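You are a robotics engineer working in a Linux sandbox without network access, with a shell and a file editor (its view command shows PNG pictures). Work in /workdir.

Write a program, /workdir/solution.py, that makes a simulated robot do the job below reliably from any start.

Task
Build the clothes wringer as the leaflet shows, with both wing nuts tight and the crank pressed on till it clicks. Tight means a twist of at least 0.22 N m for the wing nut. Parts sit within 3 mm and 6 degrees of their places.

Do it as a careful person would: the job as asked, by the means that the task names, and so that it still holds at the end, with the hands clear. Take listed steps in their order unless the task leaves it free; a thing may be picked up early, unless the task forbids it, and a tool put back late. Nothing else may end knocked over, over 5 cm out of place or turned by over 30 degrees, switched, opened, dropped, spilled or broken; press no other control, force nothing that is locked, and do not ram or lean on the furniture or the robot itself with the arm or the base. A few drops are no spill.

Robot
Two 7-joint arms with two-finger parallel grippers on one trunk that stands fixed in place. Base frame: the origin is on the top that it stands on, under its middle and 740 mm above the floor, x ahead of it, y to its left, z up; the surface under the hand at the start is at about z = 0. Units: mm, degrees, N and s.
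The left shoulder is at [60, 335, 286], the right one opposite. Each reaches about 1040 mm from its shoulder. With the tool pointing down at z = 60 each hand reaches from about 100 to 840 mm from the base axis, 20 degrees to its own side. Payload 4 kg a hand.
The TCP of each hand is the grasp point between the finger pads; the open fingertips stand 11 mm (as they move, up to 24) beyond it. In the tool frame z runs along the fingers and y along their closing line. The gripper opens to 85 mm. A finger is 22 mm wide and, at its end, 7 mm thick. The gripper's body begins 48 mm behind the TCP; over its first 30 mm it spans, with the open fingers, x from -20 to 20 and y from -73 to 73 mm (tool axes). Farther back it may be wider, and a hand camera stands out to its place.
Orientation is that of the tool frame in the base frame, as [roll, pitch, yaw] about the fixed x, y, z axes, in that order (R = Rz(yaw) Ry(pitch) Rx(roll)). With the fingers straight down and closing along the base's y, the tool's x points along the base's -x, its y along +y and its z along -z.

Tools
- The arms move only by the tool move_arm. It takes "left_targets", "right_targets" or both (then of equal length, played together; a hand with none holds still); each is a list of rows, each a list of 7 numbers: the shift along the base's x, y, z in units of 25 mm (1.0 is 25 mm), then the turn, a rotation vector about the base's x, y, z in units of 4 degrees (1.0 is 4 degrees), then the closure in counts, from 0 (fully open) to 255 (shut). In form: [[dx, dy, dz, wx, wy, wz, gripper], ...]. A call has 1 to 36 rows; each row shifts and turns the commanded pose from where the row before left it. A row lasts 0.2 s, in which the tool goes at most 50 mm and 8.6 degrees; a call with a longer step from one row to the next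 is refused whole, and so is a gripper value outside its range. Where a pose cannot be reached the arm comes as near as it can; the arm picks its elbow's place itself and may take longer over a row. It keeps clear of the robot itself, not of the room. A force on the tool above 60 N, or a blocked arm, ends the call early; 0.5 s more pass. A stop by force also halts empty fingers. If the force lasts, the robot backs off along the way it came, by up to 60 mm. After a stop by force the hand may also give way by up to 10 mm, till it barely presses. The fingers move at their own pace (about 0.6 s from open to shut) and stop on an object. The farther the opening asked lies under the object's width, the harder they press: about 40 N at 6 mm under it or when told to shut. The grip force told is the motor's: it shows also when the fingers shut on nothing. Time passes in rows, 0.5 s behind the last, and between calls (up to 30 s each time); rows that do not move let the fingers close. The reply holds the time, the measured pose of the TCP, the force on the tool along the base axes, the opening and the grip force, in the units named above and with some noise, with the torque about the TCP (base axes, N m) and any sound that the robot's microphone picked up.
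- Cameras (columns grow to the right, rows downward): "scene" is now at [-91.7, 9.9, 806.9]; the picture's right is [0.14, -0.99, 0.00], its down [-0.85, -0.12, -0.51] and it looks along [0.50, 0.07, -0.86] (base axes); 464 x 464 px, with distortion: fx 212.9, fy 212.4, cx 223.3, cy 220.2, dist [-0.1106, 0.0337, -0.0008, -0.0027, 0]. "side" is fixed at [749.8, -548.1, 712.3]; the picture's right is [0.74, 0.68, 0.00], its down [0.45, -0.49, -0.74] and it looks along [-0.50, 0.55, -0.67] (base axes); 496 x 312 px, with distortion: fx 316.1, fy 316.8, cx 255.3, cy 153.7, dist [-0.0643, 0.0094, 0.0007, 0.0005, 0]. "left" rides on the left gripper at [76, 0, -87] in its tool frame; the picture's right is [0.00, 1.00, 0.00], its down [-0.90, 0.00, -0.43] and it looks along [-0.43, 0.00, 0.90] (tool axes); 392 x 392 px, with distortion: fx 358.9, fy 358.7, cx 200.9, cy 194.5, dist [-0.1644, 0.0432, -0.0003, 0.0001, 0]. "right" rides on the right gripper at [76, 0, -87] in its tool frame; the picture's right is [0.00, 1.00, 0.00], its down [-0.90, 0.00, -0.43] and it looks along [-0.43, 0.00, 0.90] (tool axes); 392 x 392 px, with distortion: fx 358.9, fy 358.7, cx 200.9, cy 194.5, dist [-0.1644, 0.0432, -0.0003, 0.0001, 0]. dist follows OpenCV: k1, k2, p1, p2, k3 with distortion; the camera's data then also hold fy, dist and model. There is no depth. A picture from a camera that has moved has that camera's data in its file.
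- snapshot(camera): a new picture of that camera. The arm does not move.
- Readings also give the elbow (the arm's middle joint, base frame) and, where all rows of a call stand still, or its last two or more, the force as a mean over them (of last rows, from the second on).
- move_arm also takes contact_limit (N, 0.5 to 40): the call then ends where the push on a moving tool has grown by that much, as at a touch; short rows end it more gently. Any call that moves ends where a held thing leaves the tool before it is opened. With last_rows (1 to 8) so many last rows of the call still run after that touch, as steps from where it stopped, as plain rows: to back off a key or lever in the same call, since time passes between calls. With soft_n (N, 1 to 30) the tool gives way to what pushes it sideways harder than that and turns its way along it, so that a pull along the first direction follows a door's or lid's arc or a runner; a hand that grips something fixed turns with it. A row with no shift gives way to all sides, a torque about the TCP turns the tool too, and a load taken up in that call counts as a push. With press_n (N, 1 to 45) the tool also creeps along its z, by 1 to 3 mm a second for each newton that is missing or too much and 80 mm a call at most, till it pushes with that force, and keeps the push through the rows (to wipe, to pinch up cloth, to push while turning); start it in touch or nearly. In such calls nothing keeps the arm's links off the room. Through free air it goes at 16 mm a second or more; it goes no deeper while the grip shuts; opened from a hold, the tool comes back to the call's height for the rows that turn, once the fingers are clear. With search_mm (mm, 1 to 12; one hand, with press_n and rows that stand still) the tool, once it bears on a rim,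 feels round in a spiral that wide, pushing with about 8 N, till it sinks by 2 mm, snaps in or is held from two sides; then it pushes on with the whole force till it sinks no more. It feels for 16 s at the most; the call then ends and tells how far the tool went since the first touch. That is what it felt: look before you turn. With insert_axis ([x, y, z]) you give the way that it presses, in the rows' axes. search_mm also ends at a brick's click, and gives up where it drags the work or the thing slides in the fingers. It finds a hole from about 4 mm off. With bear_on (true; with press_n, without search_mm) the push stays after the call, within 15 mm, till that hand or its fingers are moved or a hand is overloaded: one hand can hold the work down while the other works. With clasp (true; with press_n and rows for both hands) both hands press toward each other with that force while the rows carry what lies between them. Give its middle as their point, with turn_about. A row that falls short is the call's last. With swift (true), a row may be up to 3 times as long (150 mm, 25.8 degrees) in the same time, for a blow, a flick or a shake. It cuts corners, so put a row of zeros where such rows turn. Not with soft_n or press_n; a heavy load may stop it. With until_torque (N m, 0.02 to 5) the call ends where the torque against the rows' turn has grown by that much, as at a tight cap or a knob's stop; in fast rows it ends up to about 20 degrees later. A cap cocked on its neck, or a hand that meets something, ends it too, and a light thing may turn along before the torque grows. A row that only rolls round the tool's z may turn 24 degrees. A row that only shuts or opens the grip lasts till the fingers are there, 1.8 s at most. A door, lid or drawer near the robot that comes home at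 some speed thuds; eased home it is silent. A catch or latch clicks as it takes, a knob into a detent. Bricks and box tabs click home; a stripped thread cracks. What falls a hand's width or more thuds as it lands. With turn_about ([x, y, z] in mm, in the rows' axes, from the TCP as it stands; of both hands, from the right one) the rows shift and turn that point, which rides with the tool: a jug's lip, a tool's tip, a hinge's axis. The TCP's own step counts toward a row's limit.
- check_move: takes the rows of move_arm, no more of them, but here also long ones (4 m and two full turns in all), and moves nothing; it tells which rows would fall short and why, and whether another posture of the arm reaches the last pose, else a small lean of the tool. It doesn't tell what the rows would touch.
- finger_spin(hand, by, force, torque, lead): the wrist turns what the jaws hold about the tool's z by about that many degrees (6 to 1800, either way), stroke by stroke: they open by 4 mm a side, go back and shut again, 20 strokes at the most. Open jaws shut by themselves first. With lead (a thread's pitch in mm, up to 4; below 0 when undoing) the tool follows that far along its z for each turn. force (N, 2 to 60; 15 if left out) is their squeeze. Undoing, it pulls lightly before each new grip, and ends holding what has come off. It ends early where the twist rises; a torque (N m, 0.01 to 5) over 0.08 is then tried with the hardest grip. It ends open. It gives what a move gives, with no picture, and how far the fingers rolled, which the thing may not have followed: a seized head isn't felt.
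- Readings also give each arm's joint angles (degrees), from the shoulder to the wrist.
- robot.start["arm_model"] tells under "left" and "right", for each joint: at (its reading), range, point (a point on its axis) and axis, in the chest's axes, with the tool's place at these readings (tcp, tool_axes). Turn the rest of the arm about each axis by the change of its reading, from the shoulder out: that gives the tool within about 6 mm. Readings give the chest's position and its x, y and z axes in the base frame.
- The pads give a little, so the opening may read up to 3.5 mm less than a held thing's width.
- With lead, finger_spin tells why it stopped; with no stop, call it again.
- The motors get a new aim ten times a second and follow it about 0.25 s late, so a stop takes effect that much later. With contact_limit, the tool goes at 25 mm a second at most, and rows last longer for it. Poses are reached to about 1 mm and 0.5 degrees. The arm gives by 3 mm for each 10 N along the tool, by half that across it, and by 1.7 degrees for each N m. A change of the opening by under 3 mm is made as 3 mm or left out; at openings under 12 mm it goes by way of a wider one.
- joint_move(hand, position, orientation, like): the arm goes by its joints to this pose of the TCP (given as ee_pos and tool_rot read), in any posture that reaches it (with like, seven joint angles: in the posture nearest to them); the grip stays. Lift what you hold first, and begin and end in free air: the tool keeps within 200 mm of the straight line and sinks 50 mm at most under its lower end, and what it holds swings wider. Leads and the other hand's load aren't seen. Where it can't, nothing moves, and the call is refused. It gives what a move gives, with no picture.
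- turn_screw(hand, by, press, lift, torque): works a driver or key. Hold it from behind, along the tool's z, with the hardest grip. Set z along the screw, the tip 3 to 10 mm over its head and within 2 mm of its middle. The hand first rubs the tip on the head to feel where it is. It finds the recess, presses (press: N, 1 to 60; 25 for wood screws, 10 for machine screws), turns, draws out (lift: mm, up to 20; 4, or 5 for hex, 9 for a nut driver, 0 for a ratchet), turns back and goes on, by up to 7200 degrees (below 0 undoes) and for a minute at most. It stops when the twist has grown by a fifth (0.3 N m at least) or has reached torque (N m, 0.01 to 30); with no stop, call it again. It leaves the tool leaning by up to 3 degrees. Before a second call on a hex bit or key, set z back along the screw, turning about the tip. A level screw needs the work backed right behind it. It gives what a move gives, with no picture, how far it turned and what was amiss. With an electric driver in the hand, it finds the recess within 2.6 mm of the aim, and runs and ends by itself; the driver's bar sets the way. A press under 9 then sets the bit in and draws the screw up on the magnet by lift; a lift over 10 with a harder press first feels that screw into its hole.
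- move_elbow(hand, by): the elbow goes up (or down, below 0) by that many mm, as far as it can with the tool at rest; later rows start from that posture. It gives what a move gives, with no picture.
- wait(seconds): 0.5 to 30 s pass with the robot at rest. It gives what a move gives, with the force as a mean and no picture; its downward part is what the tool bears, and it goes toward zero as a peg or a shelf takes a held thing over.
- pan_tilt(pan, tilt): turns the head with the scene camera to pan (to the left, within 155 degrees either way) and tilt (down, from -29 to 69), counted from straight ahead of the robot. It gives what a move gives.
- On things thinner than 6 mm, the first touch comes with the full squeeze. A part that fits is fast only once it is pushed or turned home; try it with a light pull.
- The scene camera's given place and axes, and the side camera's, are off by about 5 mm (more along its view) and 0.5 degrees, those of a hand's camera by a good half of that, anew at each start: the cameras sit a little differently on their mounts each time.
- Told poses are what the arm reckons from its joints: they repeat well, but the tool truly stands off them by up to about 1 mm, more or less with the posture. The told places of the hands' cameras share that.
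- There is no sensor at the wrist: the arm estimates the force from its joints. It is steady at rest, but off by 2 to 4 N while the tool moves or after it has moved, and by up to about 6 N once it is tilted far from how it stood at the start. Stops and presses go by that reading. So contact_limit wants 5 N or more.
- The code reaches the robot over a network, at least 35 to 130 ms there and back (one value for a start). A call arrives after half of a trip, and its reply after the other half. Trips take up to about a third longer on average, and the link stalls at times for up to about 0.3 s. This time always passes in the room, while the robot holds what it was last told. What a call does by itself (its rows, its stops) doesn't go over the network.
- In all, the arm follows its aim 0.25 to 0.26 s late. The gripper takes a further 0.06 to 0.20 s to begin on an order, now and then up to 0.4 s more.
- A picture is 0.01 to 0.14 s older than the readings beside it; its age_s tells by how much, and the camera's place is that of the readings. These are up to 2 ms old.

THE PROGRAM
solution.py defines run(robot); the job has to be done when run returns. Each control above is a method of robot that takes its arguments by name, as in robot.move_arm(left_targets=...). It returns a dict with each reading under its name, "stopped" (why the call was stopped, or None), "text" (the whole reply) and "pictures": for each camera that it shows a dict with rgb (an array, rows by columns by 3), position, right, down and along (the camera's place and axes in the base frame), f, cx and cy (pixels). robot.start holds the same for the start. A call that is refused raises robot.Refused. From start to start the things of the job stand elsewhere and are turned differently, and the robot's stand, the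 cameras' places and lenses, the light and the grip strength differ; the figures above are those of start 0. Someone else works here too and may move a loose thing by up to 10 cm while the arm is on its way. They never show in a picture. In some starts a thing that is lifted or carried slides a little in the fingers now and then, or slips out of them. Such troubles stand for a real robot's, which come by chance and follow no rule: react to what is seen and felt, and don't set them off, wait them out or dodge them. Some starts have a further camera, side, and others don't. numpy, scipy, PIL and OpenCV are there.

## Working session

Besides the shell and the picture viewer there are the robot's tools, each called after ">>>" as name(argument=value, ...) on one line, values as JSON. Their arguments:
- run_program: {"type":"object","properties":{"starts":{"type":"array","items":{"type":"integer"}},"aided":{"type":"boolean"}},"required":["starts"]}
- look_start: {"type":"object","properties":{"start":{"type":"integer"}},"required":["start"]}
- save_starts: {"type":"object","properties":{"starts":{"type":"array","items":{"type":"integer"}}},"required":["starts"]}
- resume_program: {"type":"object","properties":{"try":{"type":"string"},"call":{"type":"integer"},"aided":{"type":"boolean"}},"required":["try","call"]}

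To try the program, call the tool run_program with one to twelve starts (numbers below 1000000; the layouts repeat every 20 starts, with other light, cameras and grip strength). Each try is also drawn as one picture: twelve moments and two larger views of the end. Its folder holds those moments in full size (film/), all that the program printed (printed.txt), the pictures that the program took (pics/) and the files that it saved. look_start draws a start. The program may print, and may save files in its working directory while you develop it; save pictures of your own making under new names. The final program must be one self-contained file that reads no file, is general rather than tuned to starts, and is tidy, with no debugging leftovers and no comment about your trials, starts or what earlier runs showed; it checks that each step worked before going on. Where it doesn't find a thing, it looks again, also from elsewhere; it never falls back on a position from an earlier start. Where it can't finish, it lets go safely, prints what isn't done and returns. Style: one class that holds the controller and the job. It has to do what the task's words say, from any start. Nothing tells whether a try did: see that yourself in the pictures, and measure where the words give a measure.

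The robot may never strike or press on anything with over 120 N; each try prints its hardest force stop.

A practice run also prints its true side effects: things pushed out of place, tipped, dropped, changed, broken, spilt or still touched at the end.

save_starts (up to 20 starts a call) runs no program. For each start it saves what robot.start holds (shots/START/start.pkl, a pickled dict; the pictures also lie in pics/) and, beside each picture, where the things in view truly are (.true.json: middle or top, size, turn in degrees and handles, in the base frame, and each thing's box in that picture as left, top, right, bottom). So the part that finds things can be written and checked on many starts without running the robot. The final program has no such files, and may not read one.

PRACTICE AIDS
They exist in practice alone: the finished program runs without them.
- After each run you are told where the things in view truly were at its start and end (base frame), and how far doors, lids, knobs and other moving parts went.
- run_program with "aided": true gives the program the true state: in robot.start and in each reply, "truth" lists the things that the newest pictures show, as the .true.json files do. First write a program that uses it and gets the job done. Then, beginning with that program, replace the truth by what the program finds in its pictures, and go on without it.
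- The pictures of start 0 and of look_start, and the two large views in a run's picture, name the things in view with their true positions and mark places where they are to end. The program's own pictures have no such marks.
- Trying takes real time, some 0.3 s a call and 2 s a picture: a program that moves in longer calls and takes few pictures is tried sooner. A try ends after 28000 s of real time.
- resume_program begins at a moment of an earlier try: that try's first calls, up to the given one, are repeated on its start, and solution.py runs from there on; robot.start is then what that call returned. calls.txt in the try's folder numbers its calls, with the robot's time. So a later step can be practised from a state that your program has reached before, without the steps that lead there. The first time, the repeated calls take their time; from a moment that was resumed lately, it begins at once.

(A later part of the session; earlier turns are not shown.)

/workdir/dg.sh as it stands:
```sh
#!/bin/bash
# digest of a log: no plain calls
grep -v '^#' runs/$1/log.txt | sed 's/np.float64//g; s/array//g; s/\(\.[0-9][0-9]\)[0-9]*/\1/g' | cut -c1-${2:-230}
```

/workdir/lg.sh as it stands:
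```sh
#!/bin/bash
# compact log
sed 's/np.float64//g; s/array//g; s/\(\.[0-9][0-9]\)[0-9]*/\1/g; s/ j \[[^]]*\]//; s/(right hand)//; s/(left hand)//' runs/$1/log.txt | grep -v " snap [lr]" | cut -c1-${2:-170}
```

```bash
cd /workdir; for r in 039_start401 039_start409; do echo $r; ./dg.sh $r 170 | grep "PASS\|FLIP\|TROUBLE\|^aside\|^inspect \(drip\|leaf\|top b\)\|SLID" | sed 's/\[[0-9. ]*\] TRUE/TRUE/' | cut -c1-150; grep -c REFUSED runs/$r/log.txt; done
```

```text
039_start401
inspect drip pan [280.19 341.74 4.14] 0 [-0. -0.03 1. ] False TRUE [280.0, 343.0, 15.0] y0.0 t0 d[-0.19 1.27 -0.11]
watch SLID 1.53 0.28 0.56 TRUE [420.0, -25.0, 430.0] y91.0 t100 d[-11.57 0.48 8.03]
PASS True 58.1 [0.11 -0.91 -0.14 0.16 0.31 0.08] [1.2, -0.7, 0.5]
aside [279.19 342. 26. -0.06 -180. -0. ] [0.15 -15.31 0. ]
FLIPPED drip pan 1
inspect drip pan [278.85 342.68 24.18] 0 [-0. 0.07 -1. ] True TRUE [279.0, 343.0, 15.0] y-180.0 t180 d[0.25 -1.65 20.11]
PASS True 21.9 [0.54 -1.84 -0.54 0.28 0.04 0.18] [0.9, 3.0, 4.4]
aside [279.19 342. 23.45 -45. 0.01 -0.03] [43.59 -16.59 0. ]
watch SLID 7.28 0.28 0.64 TRUE [278.0, 350.0, 60.0] y180.0 t41 d[-3.14 15.83 3.12]
inspect drip pan [274.47 348.57 4.37] -2 [0. -0.03 1. ] False TRUE [275.0, 349.0, 15.0] y178.0 t0 d[0.51 0.46 -0.36]
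watch SLID 2.52 0.5 0.68 TRUE [395.0, 145.0, 270.0] y-79.0 t0 d[1.26 -0.83 1.31]
watch SLID 2.88 0.56 0.89 TRUE [309.0, 225.0, 185.0] y-78.0 t0 d[-0.68 1.13 1.37]
TROUBLE pressure block it slipped out of the fingers
aside [309.19 341.98 18. 127.32 127.24 0. ] [-60.08 0.31 0. ]
inspect leaf spring [280.3 -218.92 3.44] 180 [0.01 0.01 1. ] False TRUE [280.0, -219.0, 13.0] y0.0 t0 d[0.3 0.09 0.55]
watch SLID 4.1 0.17 0.75 TRUE [417.0, 33.0, 428.0] y-157.0 t99 d[11.48 -6.16 7.4 ]
PASS True 25.9 [0.49 0.8 1.1 0.15 -0.16 -0.12] [-1.5, 1.0, 1.3]
aside [265.07 420.92 21.1 0.48 -180. 0. ] [-0.08 45.16 0. ]
watch SLID 2.1 0.23 0.66 TRUE [260.0, 420.0, 45.0] y0.0 t179 d[4.18 0.35 16.28]
FLIPPED leaf spring 1
inspect leaf spring [258.49 419.97 20.67] -180 [0. -0.04 -1. ] False TRUE [259.0, 420.0, 13.0] y0.0 t180 d[-0.53 0.75 16.66]
PASS True 25.9 [-0.46 0.43 1.84 -0.13 -0.08 0.33] [2.4, 0.9, 0.4]
aside [280.5 -218.11 4. 0. 0. 179.91] [-0.09 30.08 0. ]
watch SLID 1.67 0.35 0.91 TRUE [281.0, -219.0, 44.0] y0.0 t1 d[-1.63 -0.47 -0.34]
inspect leaf spring [280.17 -219.92 4.95] -180 [0.01 -0. 1. ] False TRUE [281.0, -219.0, 13.0] y0.0 t0 d[-0.84 -0.92 -0.94]
watch SLID 4.93 0.44 0.97 TRUE [258.0, 117.0, 265.0] y-79.0 t5 d[1.28 -0.18 -0.83]
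inspect top bar [280.09 -300.76 2.92] 0 [-0. 0. 1.] False TRUE [280.0, -301.0, 12.0] y0.0 t0 d[-0.09 -0.24 1.08]
watch SLID 16.36 0.13 0.76 TRUE [420.0, 27.0, 417.0] y-5.0 t74 d[4.88 -6.9 5.56]
PASS True 15.9 [0.81 -0.47 -0.2 -0.1 -0.1 -0.08] [0.2, 1.3, 0.3]
aside [265.07 420.92 33. 90. 0.24 0.24] [-0.19 15.09 0. ]
FLIPPED top bar 2
inspect top bar [272.54 421.6 32.41] 0 [0.01 1. -0.02] False TRUE [273.0, 414.0, 33.0] y0.0 t90 d[0.38 -7.29 7.73]
aside [280.8 -299.92 24.51 45. -0.06 -0.15] [-43.93 16.93 0. ]
watch SLID 5.46 0.31 0.99 TRUE [281.0, -310.0, 56.0] y0.0 t45 d[0.51 -5.75 1.81]
inspect top bar [281.95 -300.18 3.45] -1 [-0. 0. 1.] False TRUE [282.0, -301.0, 12.0] y-1.0 t0 d[0.06 -0.82 0.55]
2
039_start409
inspect drip pan [279.25 192.17 3.91] 180 [0. 0.02 1. ] False TRUE [280.0, 193.0, 15.0] y0.0 t0 d[-0.75 -0.83 0.11]
PASS True 58.5 [-0.09 1. -0.21 -0.04 0.29 0.1 ] [-1.4, -0.7, 1.2]
aside [279.05 192.3 26. -180. -0.08 -0. ] [0.06 -29.71 0. ]
watch SLID 1.75 0.42 0.73 TRUE [280.0, 192.0, 45.0] y-179.0 t179 d[0.52 -0.56 22.3 ]
FLIPPED drip pan 1
inspect drip pan [279.35 192.37 24.53] 0 [-0. -0.05 -1. ] True TRUE [280.0, 193.0, 15.0] y-180.0 t180 d[0.73 0.48 20.53]
PASS True 58.0 [-0.16 0.96 -0.6 0.26 0.06 0.15] [-2.6, -2.0, 2.3]
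aside [279.05 192.3 4. -0. -0. -179.95] [-0.25 -29.95 0. ]
watch SLID 1.4 0.29 0.43 TRUE [283.0, 193.0, 43.0] y0.0 t0 d[-2.93 -0.14 -1.71]
inspect drip pan [281.94 192.68 4.32] 1 [-0. -0.02 1. ] False TRUE [283.0, 193.0, 15.0] y1.0 t0 d[1.06 0.31 -0.31]
watch SLID 1.89 0.37 0.67 TRUE [248.0, -71.0, 272.0] y100.0 t0 d[0.52 -1.62 0.66]
watch SLID 2.11 0.64 0.84 TRUE [264.0, -165.0, 262.0] y100.0 t2 d[-0.21 -0.53 1.09]
watch SLID 2.92 0.62 0.81 TRUE [234.0, 22.0, 258.0] y100.0 t2 d[-1.48 -2.64 0.44]
inspect leaf spring [278.9 -368.88 5.08] -180 [-0. 0.03 1. ] False TRUE [280.0, -369.0, 13.0] y0.0 t0 d[-1.09 0.09 -1.08]
TROUBLE leaf spring it slipped out of the fingers
inspect leaf spring [278.87 -363.05 4.5 ] 180 [-0.01 0.01 1. ] False TRUE [280.0, -364.0, 13.0] y-1.0 t0 d[-1.14 0.93 -0.51]
inspect top bar [279.06 -450.42 4.51] 0 [0.01 -0.01 1. ] False TRUE [280.0, -451.0, 12.0] y0.0 t0 d[0.93 -0.58 -0.52]
PASS True 16.0 [-1.22 1.19 -0.35 -0.14 0.16 -0.01] [1.1, 3.4, -0.1]
aside [264.8 271.02 33. 90. 0.1 0.1 ] [-0.21 29.84 0. ]
FLIPPED top bar 2
inspect top bar [264.02 270.62 32.63] 0 [0. 1. -0.01] False TRUE [265.0, 262.0, 33.0] y0.0 t90 d[0.97 -7.51 8.72]
aside [264.8 271.02 16.26 25. 0.03 0.12] [-63.09 18.47 0. ]
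inspect top bar [262. 262.18 11.39] 179 [0. -0. 1.] False TRUE [263.0, 263.0, 20.0] y-1.0 t0 d[-0.98 -0.84 0.62]
watch SLID 6.29 0.21 0.42 TRUE [249.0, -70.0, 264.0] y100.0 t6 d[-0.87 2.21 -3.56]
watch SLID 4.94 0.47 0.8 TRUE [318.0, -59.0, 216.0] y100.0 t3 d[-0.01 1.34 0.39]
0
```

```bash
cd /workdir; ./lg.sh 039_start401 220 | grep -B3 -A3 REFUSED | cut -c1-220; n=$(grep -B3 "^PASS" runs/039_start401/log.txt | grep -o "^#[0-9]*" | head -20 | tr '\n' ' '); echo $n; ls runs/039_start401/film | head -20
```

```text
#170 t392/525 6 r [228.3 310.1 359.5] [134.4 9.6 170.4] F [1.6 0.6 -0.1] T [0.1 0.38 0.2 ] o 84.8 0.0
#171 t398/530 25 r [299.4 -520.1 359.5] [-179.9 -0.1 90.1] F [0.7 2.6 0.1] T [-0.33 0.19 0.01] o 84.8 0.0
#172 t399/531 move_elbow r {'by': 300} [299.3 -519.8 359.4] [-179.9 0. 90.1] F [0.6 2.6 0. ] T [-0.33 0.18 0.01] o 84.8 0.0
REFUSED joint_move it found no way there; nothing moved
#173 t400/532 2 r [300.2 -519.6 360.4] [-179.9 0. 90.1] F [1.1 2.1 0.7] T [-0.43 0.24 0.05] o 84.8 0.1
#174 t402/535 10 l [279.2 379.2 198.4] [-179.8 -24.9 -90.3] F [-1.2 0.4 1. ] T [-0.01 -0.09 0.07] o 85.3 0.3
#176 t405/537 9 l [262.9 441.8 172.6] [163.2 -44.8 -50.2] F [-2. 1.1 1.5] T [0.09 -0.14 0.22] o 85.3 0.0
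--
#601 t1311/1607 2 r [300.7 -520.1 360. ] [-179.9 0.2 90.1] F [1.1 3.3 -1. ] T [-0.48 0.25 -0.03] o 84.8 0.0
#602 t1315/1611 18 l [272.6 -14.6 289.8] [179.6 30.1 170.4] F [0.4 1.1 1. ] T [-0.24 0.1 -0.15] o 84.8 0.0
#603 t1318/1613 move_elbow l {'by': 300} [272.9 -13.6 290. ] [179.7 30.1 170.5] F [1.4 0.7 0.6] T [-0.14 0.13 0.02] o 84.8 0.1
REFUSED joint_move it found no way there; nothing moved
#604 t1327/1621 9 l {'contact_limit': 20} [273.4 -14.4 100.1] [-179.9 29.9 170.8] F [0.7 0.8 1.3] T [-0.17 0.06 -0.07] o 84.8 0.0
near [-1.45 -0.09 -0.58] [284.02 -16.43 13.04] [89.99 0.01 0. ] 0.92 TRUE [285.0, -16.0, 13.0] y81.0 t90 d[-0.04 -0.58 0.9 ]
#606 t1328/1622 2 l [272.4 -14. 89.1] [-179.9 29.9 170.8] F [1.2 0.2 0.6] T [-0.09 0.13 -0.08] o 84.8 0.0
#88 #89 #90 #148 #149 #150 #726 #727 #728 #778 #779 #780 #886 #887 #888
00_0s.png
01_44s.png
02_86s.png
03_202s.png
04_338s.png
05_535s.png
06_750s.png
07_1031s.png
08_1271s.png
09_1566s.png
10_1845s.png
11_2174s.png
```

```bash
cd /workdir; grep "^#\(14[0-9]\|15[0-9]\|16[0-9]\|17[0-3]\|18[0-9]\|19[0-5]\) " runs/039_start401/log.txt | grep -v snap | sed 's/ F \[[^]]*\] T \[[^]]*\]//; s/np.float64//g' | cut -c1-150 | head -48; grep -o "j \[[^]]*\]" runs/039_start401/log.txt | awk '{gsub(/[][]/," "); if ($2>110||$2<-110||$4>70||$4<-70) n++} END {print n, NR}'
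```

```text
#140 t321/429 26 l [421.1 0.6 429.4] [-118.7 27.1 166. ] o 58.9 30.4 j [28 11 25 105 -73 78 -127]
#141 t321/430 move_elbow l {'by': 300} [421.1 0.6 429.2] [-118.7 27.1 166. ] o 58.9 30.4 j [28 11 25 105 -73 78 -127]
#142 t322/431 2 l [419.9 0.3 429.9] [-118. 26.9 166.3] o 58.9 30.5 j [28 11 25 106 -73 78 -127]
#144 t324/434 3 r [300. -519.8 359.8] [179.6 0. 89.9] o 36.5 0.1 j [-30 -1 8 98 0 83 128]
#145 t326/437 9 r [299.9 -520.7 543. ] [179.7 0. 90. ] o 36.5 0.0 j [-30 3 10 59 -1 118 130] ['right hand out of reach, approached as far as the arm c
#146 t331/443 19 r [411.2 -100.2 552.2] [-147.5 -6.4 -20. ] o 36.5 0.1 j [-20 -2 -35 72 -24 85 -36]
#147 t332/444 move_elbow r {'by': 300} [411. -100.4 552.4] [-147.5 -6.5 -19.9] o 36.5 0.1 j [-20 -2 -35 72 -24 85 -36]
#148 t333/445 2 r [411.6 -101.1 552.1] [-147.8 -6.7 -19.9] o 36.5 0.1 j [-20 -2 -35 72 -23 85 -36]
#149 t338/453 26 r {'contact_limit': 8} [438.7 -53.3 469. ] [-147.8 -6.6 -19.9] o 36.5 0.1 j [-14 3 -40 84 -17 67 -41]
#150 t340/457 3 r [439.2 -52.4 470.2] [-147.3 -6.6 -20.1] o 21.9 30.1 j [-14 3 -40 84 -18 67 -40]
#151 t342/458 3 l [419.9 0.1 430.4] [-117.7 27. 166.3] o 73.7 0.1 j [28 12 25 106 -74 79 -126]
#152 t345/463 15 l [420.5 63.3 459.5] [-117.7 27. 166.3] o 73.7 0.0 j [21 10 28 102 -69 89 -128]
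#153 t347/465 3 l [420.5 63.2 459.4] [-117.7 27. 166.3] o 85.3 0.0 j [21 10 28 102 -69 89 -128]
#154 t355/475 36 l [308.1 484.5 368.9] [178.2 -4.8 -71.3] o 85.3 0.0 j [0 -2 36 97 -3 88 107]
#155 t356/477 4 l [298.8 519.5 361.4] [180. 0.1 -89.9] o 85.3 0.0 j [0 -2 37 98 2 84 127]
#156 t357/478 move_elbow l {'by': 300} [298.9 519.4 361.5] [180. 0.1 -89.8] o 85.3 0.0 j [0 -2 37 98 2 84 127]
#157 t358/480 2 l [300.9 519.9 360.1] [179.9 0.2 -89.8] o 85.3 0.0 j [0 -2 37 98 2 83 127]
#158 t364/489 27 r [230.6 321.2 290.1] [134.3 10.4 169.4] o 21.9 30.1 j [50 32 -43 95 73 30 38]
#159 t365/491 move_elbow r {'by': 300} [230.3 321.3 290.4] [134.2 10.3 169.3] o 21.9 30.4 j [61 28 -25 95 59 21 46]
#160 t374/503 10 r {'contact_limit': 20} [232.6 319.8 87.6] [134.3 10.5 169.1] o 21.9 30.0 j [61 50 -26 105 135 29 -26]
#162 t376/507 8 r {'contact_limit': 8} [232.3 324. 61.3] [134.5 9.4 170. ] o 21.9 29.8 j [59 54 -28 104 140 31 -28]
#163 t379/511 13 r {'contact_limit': 6} [232.4 325. 58.9] [134. 10. 170.2] o 21.9 30.0 j [60 54 -28 105 142 32 -30] stopped in row 9 (right hand): the
#164 t380/513 3 r [232.5 323.9 58.7] [134.2 9.5 170.2] o 32.7 0.3 j [59 54 -28 105 142 31 -30]
#165 t381/515 3 r [232.5 324.2 61.4] [134.2 9.5 170.3] o 32.7 0.5 j [59 54 -28 105 141 31 -29]
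#166 t384/518 9 r [227.8 310.7 62.2] [134.2 9.5 170.2] o 32.7 0.1 j [58 53 -29 108 142 33 -30]
#167 t386/520 6 r [227.5 310.3 87.5] [134.2 9.5 170.3] o 32.7 0.0 j [59 50 -28 108 139 30 -28]
#168 t388/522 8 r [227.3 310.7 260.2] [134.4 9.6 170.4] o 32.7 0.1 j [104 30 38 101 115 -15 -24]
#169 t390/524 3 r [227.3 310.6 259.7] [134.4 9.6 170.4] o 84.8 0.1 j [104 30 38 101 115 -15 -24]
#170 t392/525 6 r [228.3 310.1 359.5] [134.4 9.6 170.4] o 84.8 0.0 j [116 27 58 92 132 -32 -44]
#171 t398/530 25 r [299.4 -520.1 359.5] [-179.9 -0.1 90.1] o 84.8 0.0 j [74 5 121 99 176 -84 -42]
#172 t399/531 move_elbow r {'by': 300} [299.3 -519.8 359.4] [-179.9 0. 90.1] o 84.8 0.0 j [74 5 122 99 176 -84 -42]
#173 t400/532 2 r [300.2 -519.6 360.4] [-179.9 0. 90.1] o 84.8 0.1 j [74 5 121 99 176 -84 -42]
#180 t425/572 5 l [333.5 374.4 290.2] [158.9 -11.7 -53.1] o 85.3 0.1 j [18 14 54 105 -22 90 97]
#181 t431/577 20 l [326.5 346.5 289.9] [179.9 -10. 177.6] o 85.3 0.0 j [-57 10 -62 106 8 80 175]
#182 t432/577 move_elbow l {'by': 300} [326.5 346.3 289.9] [179.9 -10. 177.6] o 85.3 0.2 j [-57 10 -62 106 8 80 175]
#183 t434/579 8 l [326.1 346.2 137.4] [179.9 -10. 177.6] o 85.3 0.1 j [-42 26 -52 123 24 53 157]
#185 t436/581 4 l [282.2 347.9 88.6] [179.9 -10. 177.6] o 85.3 0.0 j [-39 29 -47 134 32 41 150]
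#186 t437/582 3 l [282.4 347.9 88.7] [179.9 -10. 177.6] o 69.1 0.0 j [-39 29 -47 134 32 41 150]
#187 t438/583 3 l [282.6 348.2 63.6] [179.9 -10.1 177.6] o 69.1 0.0 j [-35 32 -42 136 37 36 145]
#189 t442/587 13 l {'contact_limit': 8} [281.3 347.7 35.4] [179.9 -10. 177.6] o 69.1 0.0 j [-30 36 -35 137 44 30 139]
#190 t444/590 3 l [281.8 348.5 35.6] [-179.7 -9.8 177.8] o 58.1 30.9 j [-30 36 -36 137 44 30 139]
#192 t445/593 5 l [281.7 348.8 59.1] [-179.8 -9.9 177.9] o 58.1 30.5 j [-35 33 -41 136 38 35 144]
#193 t447/595 4 l [280.9 348.8 89.1] [-179.8 -9.9 177.9] o 58.1 29.7 j [-40 29 -48 134 32 40 150]
#194 t448/597 2 l [296.4 322. 88.8] [179.3 -8.4 -168.3] o 58.1 30.3 j [-34 28 -44 133 28 38 136]
#195 t450/601 10 l [295.9 321.4 290.4] [179.4 -8.4 -168.3] o 58.1 30.2 j [-60 -1 -59 111 -2 78 171]
46 802
```

```bash
cd /workdir && ls && wc -l src/* && cat fin.sh && cat mk.sh && cat ex.sh
```

```text
dev
dg.sh
ex.sh
fin.sh
lg.sh
mk.sh
pics
pk.sh
runs
shots
solution.py
src
src_023
src_025
src_027
src_030
src_031
src_032
src_035
src_035b
src_036
src_038
src_039
src_old
start0
tab.py
    88 src/0_dev.py
   116 src/1_geo.py
   360 src/2_parts.py
   380 src/3_vis.py
   822 src/4_ctl.py
    91 src/exp1.py
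    28 src/exp10.py
    19 src/exp2.py
   109 src/exp3.py
    16 src/exp4.py
    34 src/exp5.py
     6 src/exp6.py
    23 src/exp7.py
    22 src/exp8.py
    16 src/exp9.py
  2130 total
#!/bin/bash
# final build: no dev parts
cd /workdir; python3 - <<'P'
out=[]; dedent=False
for f in ('1_geo.py','2_parts.py','3_vis.py','4_ctl.py'):
    for line in open('src/'+f):
        if line.rstrip().endswith('#DEV0'): dedent=True; continue
        if line.rstrip().endswith('#DEV'): continue
        if dedent: line=line[4:]; dedent=False
        out.append(line)
open('solution.py','w').write(''.join(out))
P
python3 -c "import solution"; grep -n "log(\|DEV\|overlay\|keep(self" solution.py; wc -l solution.py
#!/bin/bash
# dev build: mk.sh [resume state file]
cd /workdir/src; (cat 1_geo.py; if [ -n "$1" ]; then echo "RESUME='$1'"; else echo "RESUME=None"; fi; cat 0_dev.py 2_parts.py 3_vis.py 4_ctl.py) > ../solution.py; cd ..; python3 -c "import solution"
#!/bin/bash
# experiment build: ex.sh state.pkl expN.py
cd /workdir; ./mk.sh "$1"; cat src/$2 >> solution.py; python3 -c "import solution"
```

```bash
cd /workdir && ./fin.sh; cp solution.py /tmp/final_039.py; sed -n 1,480p solution.py
```

```text
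635:    red, green, blue = np.moveaxis(np.log(rgb + 4), -1, 0)
1647 solution.py
"""Builds the clothes wringer with two arms and their hand cameras."""
from contextlib import suppress
from functools import cache
from itertools import product, takewhile
from types import SimpleNamespace

import cv2
import numpy as np
from scipy.spatial import ConvexHull
from scipy.spatial.transform import Rotation

X, Y, Z = np.eye(3)


# ---------------------------------------------------------------- poses (4 x 4, mm and degrees)

def shift(x=0.0, y=0.0, z=0.0):
    pose = np.eye(4)
    pose[:3, 3] = x, y, z
    return pose


def turn(axis, angle=1.0):
    pose = np.eye(4)
    pose[:3, :3] = Rotation.from_rotvec(np.multiply(axis, angle), degrees=True).as_matrix()
    return pose


def nudge(six):
    """Pose from a shift and a rotation vector."""
    return shift(*six[:3]) @ turn(six[3:])


def about(pose, six):
    """The pose shifted and turned about its own origin, along the base's axes."""
    return shift(*(pose[:3, 3] + six[:3])) @ turn(six[3:]) @ shift(*-pose[:3, 3]) @ pose


def six_of(pose):
    return np.r_[pose[:3, 3], Rotation.from_matrix(pose[:3, :3]).as_rotvec(degrees=True)]


def inv(pose):
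    return np.linalg.inv(pose)


def apply(pose, points):
    return np.asarray(points, float) @ pose[:3, :3].T + pose[:3, 3]


def norm(v):
    return np.linalg.norm(v, axis=-1)


def heading(v):
    return np.degrees(np.arctan2(v[1], v[0]))


def level(pose):
    """The pose with its z axis upright."""
    return shift(*pose[:3, 3]) @ turn(Z, heading(pose[:3, 0]))


def wrap(angle, period=360.0):
    return (angle + period / 2) % period - period / 2


# ---------------------------------------------------------------- shapes made of convex solids

def box(x, y, z):
    return np.array([(a, b, c) for a in x for b in y for c in z], float)


def lathe(axis, profile, at=(0, 0, 0), sides=24):
    """Round solid about a coordinate axis; the profile lists (place on the axis, radius)."""
    angle = np.arange(sides) * 2 * np.pi / sides
    rings = [np.c_[np.full(sides, s), r * np.cos(angle), r * np.sin(angle)] for s, r in profile]
    return np.roll(np.vstack(rings), axis, axis=1) + at


def slab(axis, span, outline):
    """A convex outline in the other two coordinates, drawn out along a coordinate axis."""
    return np.array([np.insert(np.array(p, float), axis, s) for s in span for p in outline])


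def mirrored(solids, *signs):
    return list(solids) + [s * sign for sign in signs for s in solids]


def depth_in(planes, points):
    """How far the points lie inside the deepest solid (negative outside)."""
    return np.max([-(points @ p[:, :3].T + p[:, 3]).max(-1) for p in planes], axis=0)


def make_shape(solids, spacing=2.5, rounded=(0, 0, 0)):
    """Bounding planes of the solids and sample points on their edges, save those along the direction rounded."""
    planes, samples = [], []
    for corners in solids:
        hull = ConvexHull(corners)
        normal = hull.equations[:, :3]
        planes.append(np.unique(hull.equations.round(5), axis=0))
        for i, neighbours in enumerate(hull.neighbors):
            for k, j in enumerate(neighbours):
                if j > i and normal[i] @ normal[j] < 0.9999:
                    a, b = corners[np.delete(hull.simplices[i], k)]
                    count = max(1, round(norm(b - a) / spacing))
                    for t in (np.arange(count) + 0.5) / count:
                        samples.append(np.r_[a + t * (b - a), (b - a) / norm(b - a), normal[i], normal[j]])
    point, tangent, face_a, face_b = np.split(np.array(samples), 4, axis=1)
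    sharp = (face_a * face_b).sum(1) < 0.85
    angle = (np.arange(12) + 0.5)[:, None, None] * np.pi / 6
    ring = point + 0.2 * (np.cos(angle) * face_a + np.sin(angle) * np.cross(tangent, face_a))
    filled = (depth_in(planes, ring) > 0).sum(0)
    keep = (filled < 12) & ~(sharp & (filled == 6)) & (abs(tangent @ rounded) < 0.9)
    return SimpleNamespace(planes=planes, point=point[keep], tangent=tangent[keep], face_a=face_a[keep],
                           face_b=face_b[keep], sharp=sharp[keep], corners=np.vstack(solids))


# ---------------------------------------------------------------- the wringer's parts and the hand

HALF_TURN = turn(Z, 180)
DOWN = np.diag([-1.0, 1.0, -1.0, 1.0])
SIDE, OTHER = {"left": 1, "right": -1}, {"left": "right", "right": "left"}
TRAVEL = 290.0
MEETING = (420, 0, 430)  # where one hand passes a part to the other
UPRIGHT, STUD_Y, FRAME_TOP, STUD_TOP = 95.0, 18.0, 165.8, 202.0
FLOORS = (3.0, 35.0, 70.0, 110.0, 146.0, 182.0)  # heights at which loose parts are looked for
LEVELS = np.array([0.0, 4.0, 11.5, 16.8, 182.0])  # table, tray, the frame's foot, drip pan, top bar
OUTLINE_POINTS = 233
ASKEW = 3.0  # the cost of putting a part down in a way that leaves it to be turned over


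def frame_solids():
    cheek = slab(0, (88.4, 101.6), [(6.85, 11.5), (37.3, 11.5), (27.9, FRAME_TOP), (9.45, FRAME_TOP), (6.85, 160.8)])
    sill = box((88.4, 101.6), (-6.85, 6.85), (11.5, 44))
    stud = lathe(2, [(FRAME_TOP, 3.8), (STUD_TOP, 3.8)], (UPRIGHT, STUD_Y, 0))
    return [box((-122, 122), (-55, 55), (2, 11.5))] + mirrored([cheek, cheek * [1, -1, 1], sill, stud], [-1, -1, 1])


def pan_solids():
    walls = [slab(axis, (-half, half), [(inner, 0), (inner + 0.5, 0), (inner + 2.3, 3.5), (inner + 2.3, 22), (inner, 22)])
             for axis, half, inner in ((0, 70, 27), (1, 24.3, 72.8))]
    return [box((-72.8, 72.8), (-27, 27), (0, 2))] + mirrored(walls, [-1, -1, 1])


def block_solids(half):
    flange = box((8.15, 12.6), (-12.8, 12.8), (-half, half))
    return [box((-8.15, 8.15), (-6, 6), (-half, half))] + mirrored([flange], [-1, 1, 1])


ROLLER = [lathe(0, [(-79.7, 18.5), (-78.2, 20), (78.2, 20), (79.7, 18.5)], sides=32)]
COLLAR = lathe(0, [(122.3, 9), (127.5, 9)])


def shaft(end):
    return lathe(0, [(-110, 5), (end, 5)])


def spring_solids():
    def leaf(a, b, half):
        return slab(1, (-half, half), [a, b, (b[0], b[1] + 3.5), (a[0], a[1] + 3.5)])
    arm = [leaf((18, 13.6), (50.5, 8.4), 13), leaf((50.5, 8.4), (84.8, 0.5), 13), leaf((84.8, 0), (106, 0), 5.6)]
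    return [leaf((-18, 13.6), (18, 13.6), 13)] + mirrored(arm, [-1, 1, 1])


def bar_solids():
    hole_rims = lathe(2, [(-0.3, 4.65), (16.3, 4.65)], (UPRIGHT, STUD_Y, 0), 16)
    return [box((-110, 110), (-29, 29), (0, 16))] + mirrored([hole_rims], [-1, -1, 1])


def nut_solids():
    wing = slab(1, (-1.8, 1.8), [(7.2, 2.6), (11.5, 2.6), (19.5, 12.2), (19.9, 21.1), (12.9, 22.7), (7.2, 12)])
    bore_rim = lathe(2, [(11, 4.3), (12.3, 4.3)], sides=12)
    return [lathe(2, [(0, 9), (12, 9)]), bore_rim] + mirrored([wing], [-1, 1, 1])


def crank_solids():
    handle = lathe(0, [(25, 6.9), (32.3, 10.2), (63.8, 12.3), (70, 7.9)], (0, 0, -47.9))
    return [lathe(0, [(0, 11.85), (25, 11.85)]), box((16.2, 25), (-6.1, 6.1), (-54.2, -9)), handle]


def tip_reach(opening):
    """How far the fingertips stand beyond the TCP."""
    return np.sqrt(57.15 ** 2 - (opening / 2 - 5.2) ** 2) - 32.4


def pad_solids(opening):
    tip = tip_reach(opening)
    outline = [(-10.9, tip - 37.3), (10.9, tip - 37.3), (10.9, tip - 3.3), (8.1, tip), (-8.1, tip), (-10.9, tip - 3.3)]
    return mirrored([slab(1, (opening / 2, opening / 2 + 6.6), outline)], [1, -1, 1])


def finger_solids(opening):
    tip, inner = tip_reach(opening), opening / 2
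    links = np.vstack([box((-13.5, 13.5), (inner, inner + 14), [tip - 37]),
                       box((-20, 20), (inner, max(inner + 31, 62)), [-48])])
    return mirrored([box((-11, 11), (inner, inner + 7.5), (tip - 37, tip)), links], [1, -1, 1])


@cache
def hand_shape(opening):
    tip, inner = tip_reach(opening), opening / 2
    knuckle = np.array([min(63 + inner / 4, 68), -67 - inner / 2])
    links = slab(0, (-13.5, 13.5), [(inner, tip - 37), (inner + 14, tip - 37), (inner + 31.5, tip - 46), knuckle,
                                    knuckle - (4, 7), (inner, -60)])
    return make_shape(mirrored([finger_solids(opening)[0], links], [1, -1, 1]) + [
        box((-20, 20), (-42, 42), (-95, -42)), lathe(2, [(-90, 38), (-170, 46), (-350, 50)], sides=12),
        box((-53, -30), (-25, 25), (-118, -78)), box((58, 102), (-25, 25), (-115, -80)),
        box((0, 84), (-45, 45), (-160, -110))], 6)


@cache
def finger_shape(opening):
    """The fingers with a margin, as they hide things from the hand's camera."""
    return make_shape([solid + np.sign(solid - solid.mean(0)) * [1, 0.5, 1] for solid in finger_solids(opening)], 50)


def gap(a, pose_a, b, pose_b):
    """About how far apart two shapes are, up to 30; negative where they overlap."""
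    between = inv(pose_a) @ pose_b
    nearest = 30.0
    for shape, points in ((a, apply(between, b.point)), (b, apply(inv(between), a.point))):
        points = points[np.all((points > shape.corners.min(0) - 30) & (points < shape.corners.max(0) + 30), axis=1)]
        if len(points):
            nearest = min(nearest, -depth_in(shape.planes, points).max())
    return nearest


def grounded(shape, pose):
    """The pose raised or lowered till the shape touches the level z = 0."""
    return shift(z=-apply(pose, shape.corners)[:, 2].min()) @ pose


def make_rest(shape, body, up):
    """A way to lie on a level top, with points on and around the body for matching its outline."""
    pose = grounded(shape, turn(Rotation.align_vectors([Z], [up])[0].as_rotvec(degrees=True)))
    corners = apply(pose, np.vstack(body))
    low, high = corners.min(0), corners.max(0)
    margin = 4 + 0.04 * norm(high - low)
    lattice = np.arange(OUTLINE_POINTS)[:, None] * [1, 144, 0] / OUTLINE_POINTS % 1
    spots = (low - margin + lattice * (high - low + 2 * margin)) * [1, 1, 0]
    columns = spots[:, None] + np.arange(high[2], 0, -1.0)[:, None] * Z
    filled = depth_in(shape.planes[:len(body)], apply(inv(pose), columns)) > -0.3
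    points, on = columns[np.arange(OUTLINE_POINTS), filled.argmax(1)], filled.any(1)
    points[~on, 2] = np.median(points[on, 2])
    return SimpleNamespace(pose=pose, points=points, on=on, radius=norm((high - low)[:2]) / 2,
                           middle=points[on].mean(0))


def make_part(body, colours, ups=(Z,), trim=(), **edges):
    """A shape with the tints of its body (see tint), points inside the body, and the directions that can point up
    when it lies loose, the usual one first."""
    part = make_shape([*body, *trim], **edges)
    part.colours = np.array(colours)
    part.rests = [make_rest(part, body, up) for up in ups]
    part.radius = part.rests[0].radius
    points = np.random.default_rng(0).uniform(np.vstack(body).min(0), np.vstack(body).max(0), (4000, 3))
    part.core = points[depth_in(part.planes[:len(body)], points) > 0.4][:200]
    return part


WOOD = np.array([(0.0, 0.0, 0.1), (0.05, -0.08, -0.4)])
PAPER = [(-0.14, 0.2, 0.25), (-0.14, 0.2, -0.2)]
GLARE = (-0.23, 0.29, 0.8)
GREEN = [(-0.42, 0.12, -0.25), (-0.27, 0.08, -0.5)]
BRASS = [(0.08, -0.47, -0.1), (0.0, -0.35, 0.45), (-0.17, -0.12, 0.75), (-0.21, 0.22, 0.8)]
PARTS = {
    "frame": make_part(frame_solids(), GREEN),
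    "drip pan": make_part(pan_solids(), [(-0.18, 0.25, 0.0), (-0.18, 0.27, 0.55), GLARE], (Z, -Z, Y), rounded=Z),
    "bearing block": make_part(block_solids(11), BRASS, (Z, X, Y), spacing=1.5),
    "crank roller": make_part(ROLLER, [(-0.14, 0.13, 0.5), GLARE], trim=[shaft(146), COLLAR]),
    "top roller": make_part(ROLLER, [(0.42, 0.07, -0.3), (0.25, 0.1, 0.0)], trim=[shaft(110)]),
    "pressure block": make_part(block_solids(14), [(0.11, 0.07, -0.6), (0.05, 0.15, -0.25)], (Z, X, Y), spacing=1.5),
    "leaf spring": make_part(spring_solids(), [(-0.25, 0.38, -0.45), (-0.22, 0.33, 0.1)], (Z, -Z, Y)),
    "top bar": make_part(bar_solids(), [(0.16, -0.13, -0.05), (0.1, 0.03, 0.25), (-0.05, 0.16, 0.4), GLARE], (Z, -Z, Y)),
    "wing nut": make_part(nut_solids(), BRASS, (Z, (0.32, 0.95, 0), (-0.32, 0.95, 0), (0, 0.85, -0.53)), spacing=1.5),
    "crank": make_part(crank_solids()[:2], GREEN, [(0.09, side, 0.055) for side in (1, -1)], crank_solids()[2:],
                       spacing=1.5),
}
FRAME, NUT, CRANK = PARTS["frame"], PARTS["wing nut"], PARTS["crank"]
STUD = make_shape([lathe(2, [(0, 3.8), (20, 3.8)])], 1.0)
SPIGOT = make_shape([COLLAR, lathe(0, [(127.5, 6), (144.8, 6), (146, 4.9)])], 1.0)
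LEAFLET = make_shape([slab(1, (-215, 215), [(-5, 0), (192, 0), (134, 268)])], 10)
ROBOT = [(make_shape([box((-30, 45), (-30, 30), (0, 800))], 10), shift()),
         *[(make_shape([lathe(2, [(0, 48), (300, 48)], sides=12)], 10), shift(60, y)) for y in (335, -335)],
         (make_shape([box((-300, 900), (-900, 900), (-100, 0))], 200), shift())]


# ---------------------------------------------------------------- the steps of the leaflet

def make_holds(width, yaws, depth, offsets=(0,), leans=(10, 20, 0, -10, -20), lying=shift(), cost=0.0):
    """Tool poses in a part's own frame, with the fingertips at a depth and at an offset toward the camera.
    A positive lean makes the camera look more steeply down. The first offset and lean are the best."""
    return [SimpleNamespace(
        tool=lying @ turn(Z, yaw) @ shift(-offset, 0, depth) @ DOWN @ turn(Y, lean) @ shift(z=-tip_reach(width)),
        width=width, squeeze=8, cost=cost + abs(offset - offsets[0]) / 150 + abs(lean - leans[0]) / 100)
        for yaw, offset, lean in product(yaws, offsets, leans)]


def make_pinches(width, at, across=Y, offsets=(0,), cost=0.0):
    """Holds from all round, with the fingertips at a point and closing along a direction."""
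    lying = shift(*at) @ turn(Rotation.align_vectors([across], [Y])[0].as_rotvec(degrees=True))
    return [hold for lean in range(-180, 180, 15)
            for hold in make_holds(width, ENDS, 0, offsets, [lean], lying, cost)]


def block_pinches(half):
    return [hold for width, across in ((26, X), (26, Y), (2 * half, Z)) for hold in make_pinches(width, (0, 0, 0), across)]


def make_lies(name, rolls=(), pitches=(), upright=1):
    """Poses in which a part can be let go on a level top, each with a cost: upright, tilted so little that it
    settles upright, or, as the last choice, in another way that it can rest."""
    part = PARTS[name]
    tilts = [turn(axis, sign * angle) for axis, angles in ((X, rolls), (Y, pitches)) for angle in angles for sign in (1, -1)]
    return ([(0.0 if i < upright else ASKEW, rest.pose) for i, rest in enumerate(part.rests)]
            + [(1.3 - tilt[2, 2], grounded(part, tilt)) for tilt in tilts])


def make_step(name, seat, holds, catch, turns=(shift(), HALF_TURN), lifts=(0,), axis=Z, guide=None,
              ways=(shift(),), play=(1.5, 1.5, 1.5, 1, 1, 1), proof=(0.5, 0.3)):
    """A part and its seat in the frame. It goes in along the axis with one of the turns, and the fit gets close at
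    the distance catch. lifts are heights from which it may slide home by itself; guide is a (shape, place in the
    frame) to aim by. Once in, it is looked for at each of the ways from its seat, give or take the play;
    proof is the least share of its edges and of its colour that has to show."""
    return SimpleNamespace(name=name, part=PARTS[name], seat=seat, holds=holds, catch=catch, turns=turns,
                           lifts=lifts, axis=axis, guide=guide, ways=ways, play=play, proof=proof)


ENDS, SIDES = (0, 180), (90, 270)
AXLE = shift(z=72.7)
ROLLER_PLAY = 4.0
LENGTHWISE = (5, 1.5, 1.5, 1, 1, 1)
NUT_SEAT, NUT_THREAD, NUT_FORK = 182.0, 8.0, 22.0
ROLLER_HOLDS = make_holds(40, ENDS, -9, (20, 12, 4, -4, -12, -20, -28))
NUT_HOLDS = make_holds(40, SIDES, 5, leans=(0, 10, -10, 20, -20))
CRANK_HOLDS = [make_holds(9, [180 + side], -5, leans=[0], lying=shift(20.6, 0, -24.6) @ turn(X, side))[0]
               for side in (90, -90)]
HANDLE, HANDLE_HOLD = (56, 0, -47.9), make_holds(24, [180], -5, leans=[0])[0]
ROLLED_HOLDS = [hold for roll, depth in product(range(-45, 46, 15), (-9, -3))
                for hold in make_holds(40, ENDS, depth, (0, 20, -20, 40, -40), (0, 20, -20), lying=turn(X, roll))]
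FACE_HOLDS = [hold for depth, aside, lean in ((3.5, 0, 0), (5.3, 5.5, 18), (5.3, -5.5, -18)) for up in (90, -90)
              for hold in make_holds(12, ENDS, depth, [aside], [lean], lying=shift(z=6) @ turn(X, up))]
HANDLING = {  # for a part that lies awkwardly: the holds to take it by, and the ways to put it down
    "drip pan": (make_pinches(58, (0, 0, 11), Y, (0, 30, -30, 58, -58))
                 + [hold for y in (16, -16) for hold in make_pinches(22, (0, y, 11), Z, (0, 40, -40))],
                 make_lies("drip pan", (25, 45, 60))),
    "bearing block": (block_pinches(11), make_lies("bearing block", [20], [20]) + [(0.0, shift(z=11) @ turn(X, 180))]),
    "crank roller": (ROLLED_HOLDS, make_lies("crank roller", (15, 30, 45))),
    "top roller": (ROLLED_HOLDS, make_lies("top roller", (15, 30, 45))),
    "pressure block": (block_pinches(14), make_lies("pressure block", [20], [20]) + [(0.0, shift(z=14) @ turn(X, 180))]),
    "leaf spring": ([hold for z in (5, 12.5) for hold in make_pinches(26, (0, 0, z), Y, (0, 30, -30, 60, -60))]
                    + make_pinches(4, (0, 0, 15.3), Z), make_lies("leaf spring", (20, 40))),
    "top bar": (make_pinches(58, (0, 0, 8), Y, (0, 40, -40, 90, -90))
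                + [hold for y in (12, -12) for hold in make_pinches(16, (0, y, 8), Z, (0, 40, -40))],
                make_lies("top bar", (25, 45, 60))),
    "wing nut": (FACE_HOLDS + make_pinches(18, (0, 0, 5), cost=1) + make_pinches(40, (0, 0, 12), X, cost=2),
                 make_lies("wing nut", [37])),
    "crank": ([hold for roll in range(-60, 61, 30) for hold in make_pinches(24, (12, 0, 0), turn(X, roll)[:3, 2])]
              + make_pinches(22, (45, 0, -47.9), Z), make_lies("crank", upright=2)),
}
STEPS = [
    make_step("drip pan", shift(z=15), make_holds(58, ENDS, 10, range(12, -33, -4)), 5, play=LENGTHWISE),
    *[make_step("bearing block", shift(x, 0, 56), make_holds(26, SIDES, 2, (0, 4, -4)), 121, lifts=range(24, 90, 4))
      for x in (UPRIGHT, -UPRIGHT)],
    make_step("crank roller", AXLE, ROLLER_HOLDS, 17, [shift()], play=LENGTHWISE),
    make_step("top roller", shift(z=112.3), ROLLER_HOLDS, 59, play=LENGTHWISE),
    *[make_step("pressure block", shift(x, 0, 131.5), make_holds(26, SIDES, 5, (0, 4, -4)), 49)
      for x in (UPRIGHT, -UPRIGHT)],
    make_step("leaf spring", shift(z=145.5), make_holds(26, ENDS, 5, (10, 0, -10)), 21, play=LENGTHWISE),
    make_step("top bar", shift(z=166), make_holds(58, ENDS, 5, (15, 5), (20, 10, 0, -10)), 36),
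    *[make_step("wing nut", shift(*stud, NUT_SEAT + NUT_THREAD), NUT_HOLDS, 12, [turn(Z, a) for a in range(0, 360, 20)],
                guide=(STUD, shift(*stud, NUT_SEAT)), play=(0.5, 0.5, 2, 0.3, 0.3, 8),
                ways=[shift(z=z) @ turn(Z, a) for z in (-1, -6) for a in range(0, 180, 20)])
      for stud in ((UPRIGHT, STUD_Y), (-UPRIGHT, -STUD_Y))],
    make_step("crank", AXLE @ shift(128.2), CRANK_HOLDS, 18,
              [turn(X, side * roll) for roll in (56, 47.5, 36.5) for side in (1, -1)], axis=X,
              guide=(SPIGOT, AXLE), play=(2.5, 1.5, 0.3, 6, 6, 0.5), proof=(0.56, 0.05),
              ways=[turn(X, a) for a in range(-96, 97, 8)]),
]
POKES = [(0, 0), (1, 0), (-1, 0), (0, 1), (0, -1), (2, 0), (-2, 0), (1.2, 1.2), (-1.2, -1.2), (1.2, -1.2),
         (-1.2, 1.2), (0, 2), (0, -2), (3, 0), (-3, 0)]


@cache
def firm_holds(name):
    """Those of a part's HANDLING holds in which both pads bear on it and the rest of the hand is clear of it."""
    def firm(hold):
        x, y, z = apply(inv(hold.tool), PARTS[name].point).T
        between = y[(abs(x) < 10) & (abs(z - tip_reach(hold.width) + 18) < 15)]
        return (len(between) and min(between.max(), -between.min()) > hold.width / 2 - 2.5
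                and gap(hand_shape(hold.width + 11), hold.tool, PARTS[name], shift()) > 2.5)

    return list(filter(firm, HANDLING[name][0]))


def rough_holds(thing):
    """Holds from any direction on a part that is hemmed in; it turns between the pads as they shut."""
    part, holds = thing.part, []
    points, core = apply(thing.pose, part.point), apply(thing.pose, part.core)
    spots = [core[abs(part.core[:, 0] - x) < 20].mean(0) for x in ((0, 35, -35, 65, -65) if part.radius > 60 else [0])]
    for spot, yaw, lean, roll in product(spots, range(0, 360, 20), (0, 30, -30), (0, 15, -15)):
        tip = shift(*spot - 3 * Z) @ turn(Z, yaw) @ DOWN @ turn(Y, lean) @ turn(X, roll)
        x, y, _ = apply(inv(tip), points).T
        y = y[abs(x) < 12]
        width = round(np.ptp(y))
        if width < 73:
            tool = tip @ shift(0, y.min() + width / 2, -tip_reach(0.75 * width))
            lowest = apply(tool, box((-9, 9), (-width / 2 - 7, width / 2 + 7), [tip_reach(0.75 * width)]))[:, 2].min()
            tool = shift(z=max(points[:, 2].min() + 1.5 - lowest, 0)) @ tool
            x, _, z = apply(inv(tool), core).T
            share = np.mean(z[abs(x) < 12] < tip_reach(width))
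            if share > 0.25:
                holds.append(SimpleNamespace(tool=inv(thing.pose) @ tool, width=width, squeeze=width,
                                             cost=1 - share + width / 40 + norm(spot - thing.middle) / 60))
    return holds


# ---------------------------------------------------------------- the arms' reach

def lean_of(pose):
    """Rotation vector that leans a tool from pointing straight down to this pose."""
    axis = np.cross(-Z, pose[:3, 2])
    return axis / max(norm(axis), 1e-9) * np.degrees(np.arctan2(norm(axis), -pose[2, 2]))


def yaw_of(pose):
    return heading((turn(-lean_of(pose)) @ pose @ DOWN)[:3, 0])


def tool_at(point, yaw, lean=(0, 0, 0)):
    return shift(*point) @ turn(lean) @ turn(Z, yaw) @ DOWN


def overhead(point, yaw):
    """The tool pose at which the hand's camera is at the point and looks straight down."""
    return tool_at(point, yaw) @ turn(Y, 25) @ shift(-76, 0, 87)


def wrist_from_shoulder(hand, pose):
    return apply(pose, [0, 0, -310]) - [60, 332 * SIDE[hand], 286]


def easy_yaw(hand, pose):
    """The yaw at which the last joint is near the middle of its range."""
    return heading(wrist_from_shoulder(hand, pose)) + 175 * SIDE[hand]


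def strain(hand, pose):
    """How awkward a pose is for the arm: about 1 where a joint reaches its end or the arm nears the robot."""
    wrist = wrist_from_shoulder(hand, pose)
    span = norm(wrist)
    if not 250 < span < 705:
        return 10.0
    out = np.r_[wrist[:2], 0] / norm(wrist[:2])
    pitch = np.arcsin(wrist[2] / span) - np.arccos((span ** 2 + 314 ** 2 - 421 ** 2) / (2 * span * 314))
    bend = np.degrees(np.arccos((np.cos(pitch) * out + np.sin(pitch) * Z) @ pose[:3, 2]))
    roll = abs(wrap(yaw_of(pose) - easy_yaw(hand, pose)))
    shoulder = np.array([60, 332 * SIDE[hand]])
    to_mast = norm(shoulder + np.clip(-shoulder @ out[:2], 0, norm(wrist[:2])) * out[:2])
    to_body = max(min(to_mast, norm(wrist[:2] + [0, 2 * shoulder[1]]) - 35), 75)
    return (roll / 200) ** 6 + (bend / 115) ** 16 + (235 / span) ** 10 + (span / 720) ** 12 + (95 / to_body) ** 10


def effort(hand, pose):
    """How awkward it is to come down to a pose, and to work at its lean."""
    if pose[2, 2] > -0.3:
        return 10.0
    raised = shift(z=max(TRAVEL - pose[2, 3], 0)) @ pose
    return strain(hand, pose) + 0.15 * min(strain(hand, raised), 3) + 0.6 * (1 + pose[2, 2])


def backed(tool, distance):
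    """The tool moved up, as far as that slides its pads along what is between them."""
    way = Z - tool[2, 1] * tool[:3, 1]
    return shift(*distance * way / norm(way)) @ tool


# ---------------------------------------------------------------- pictures and fitting shapes to them
```

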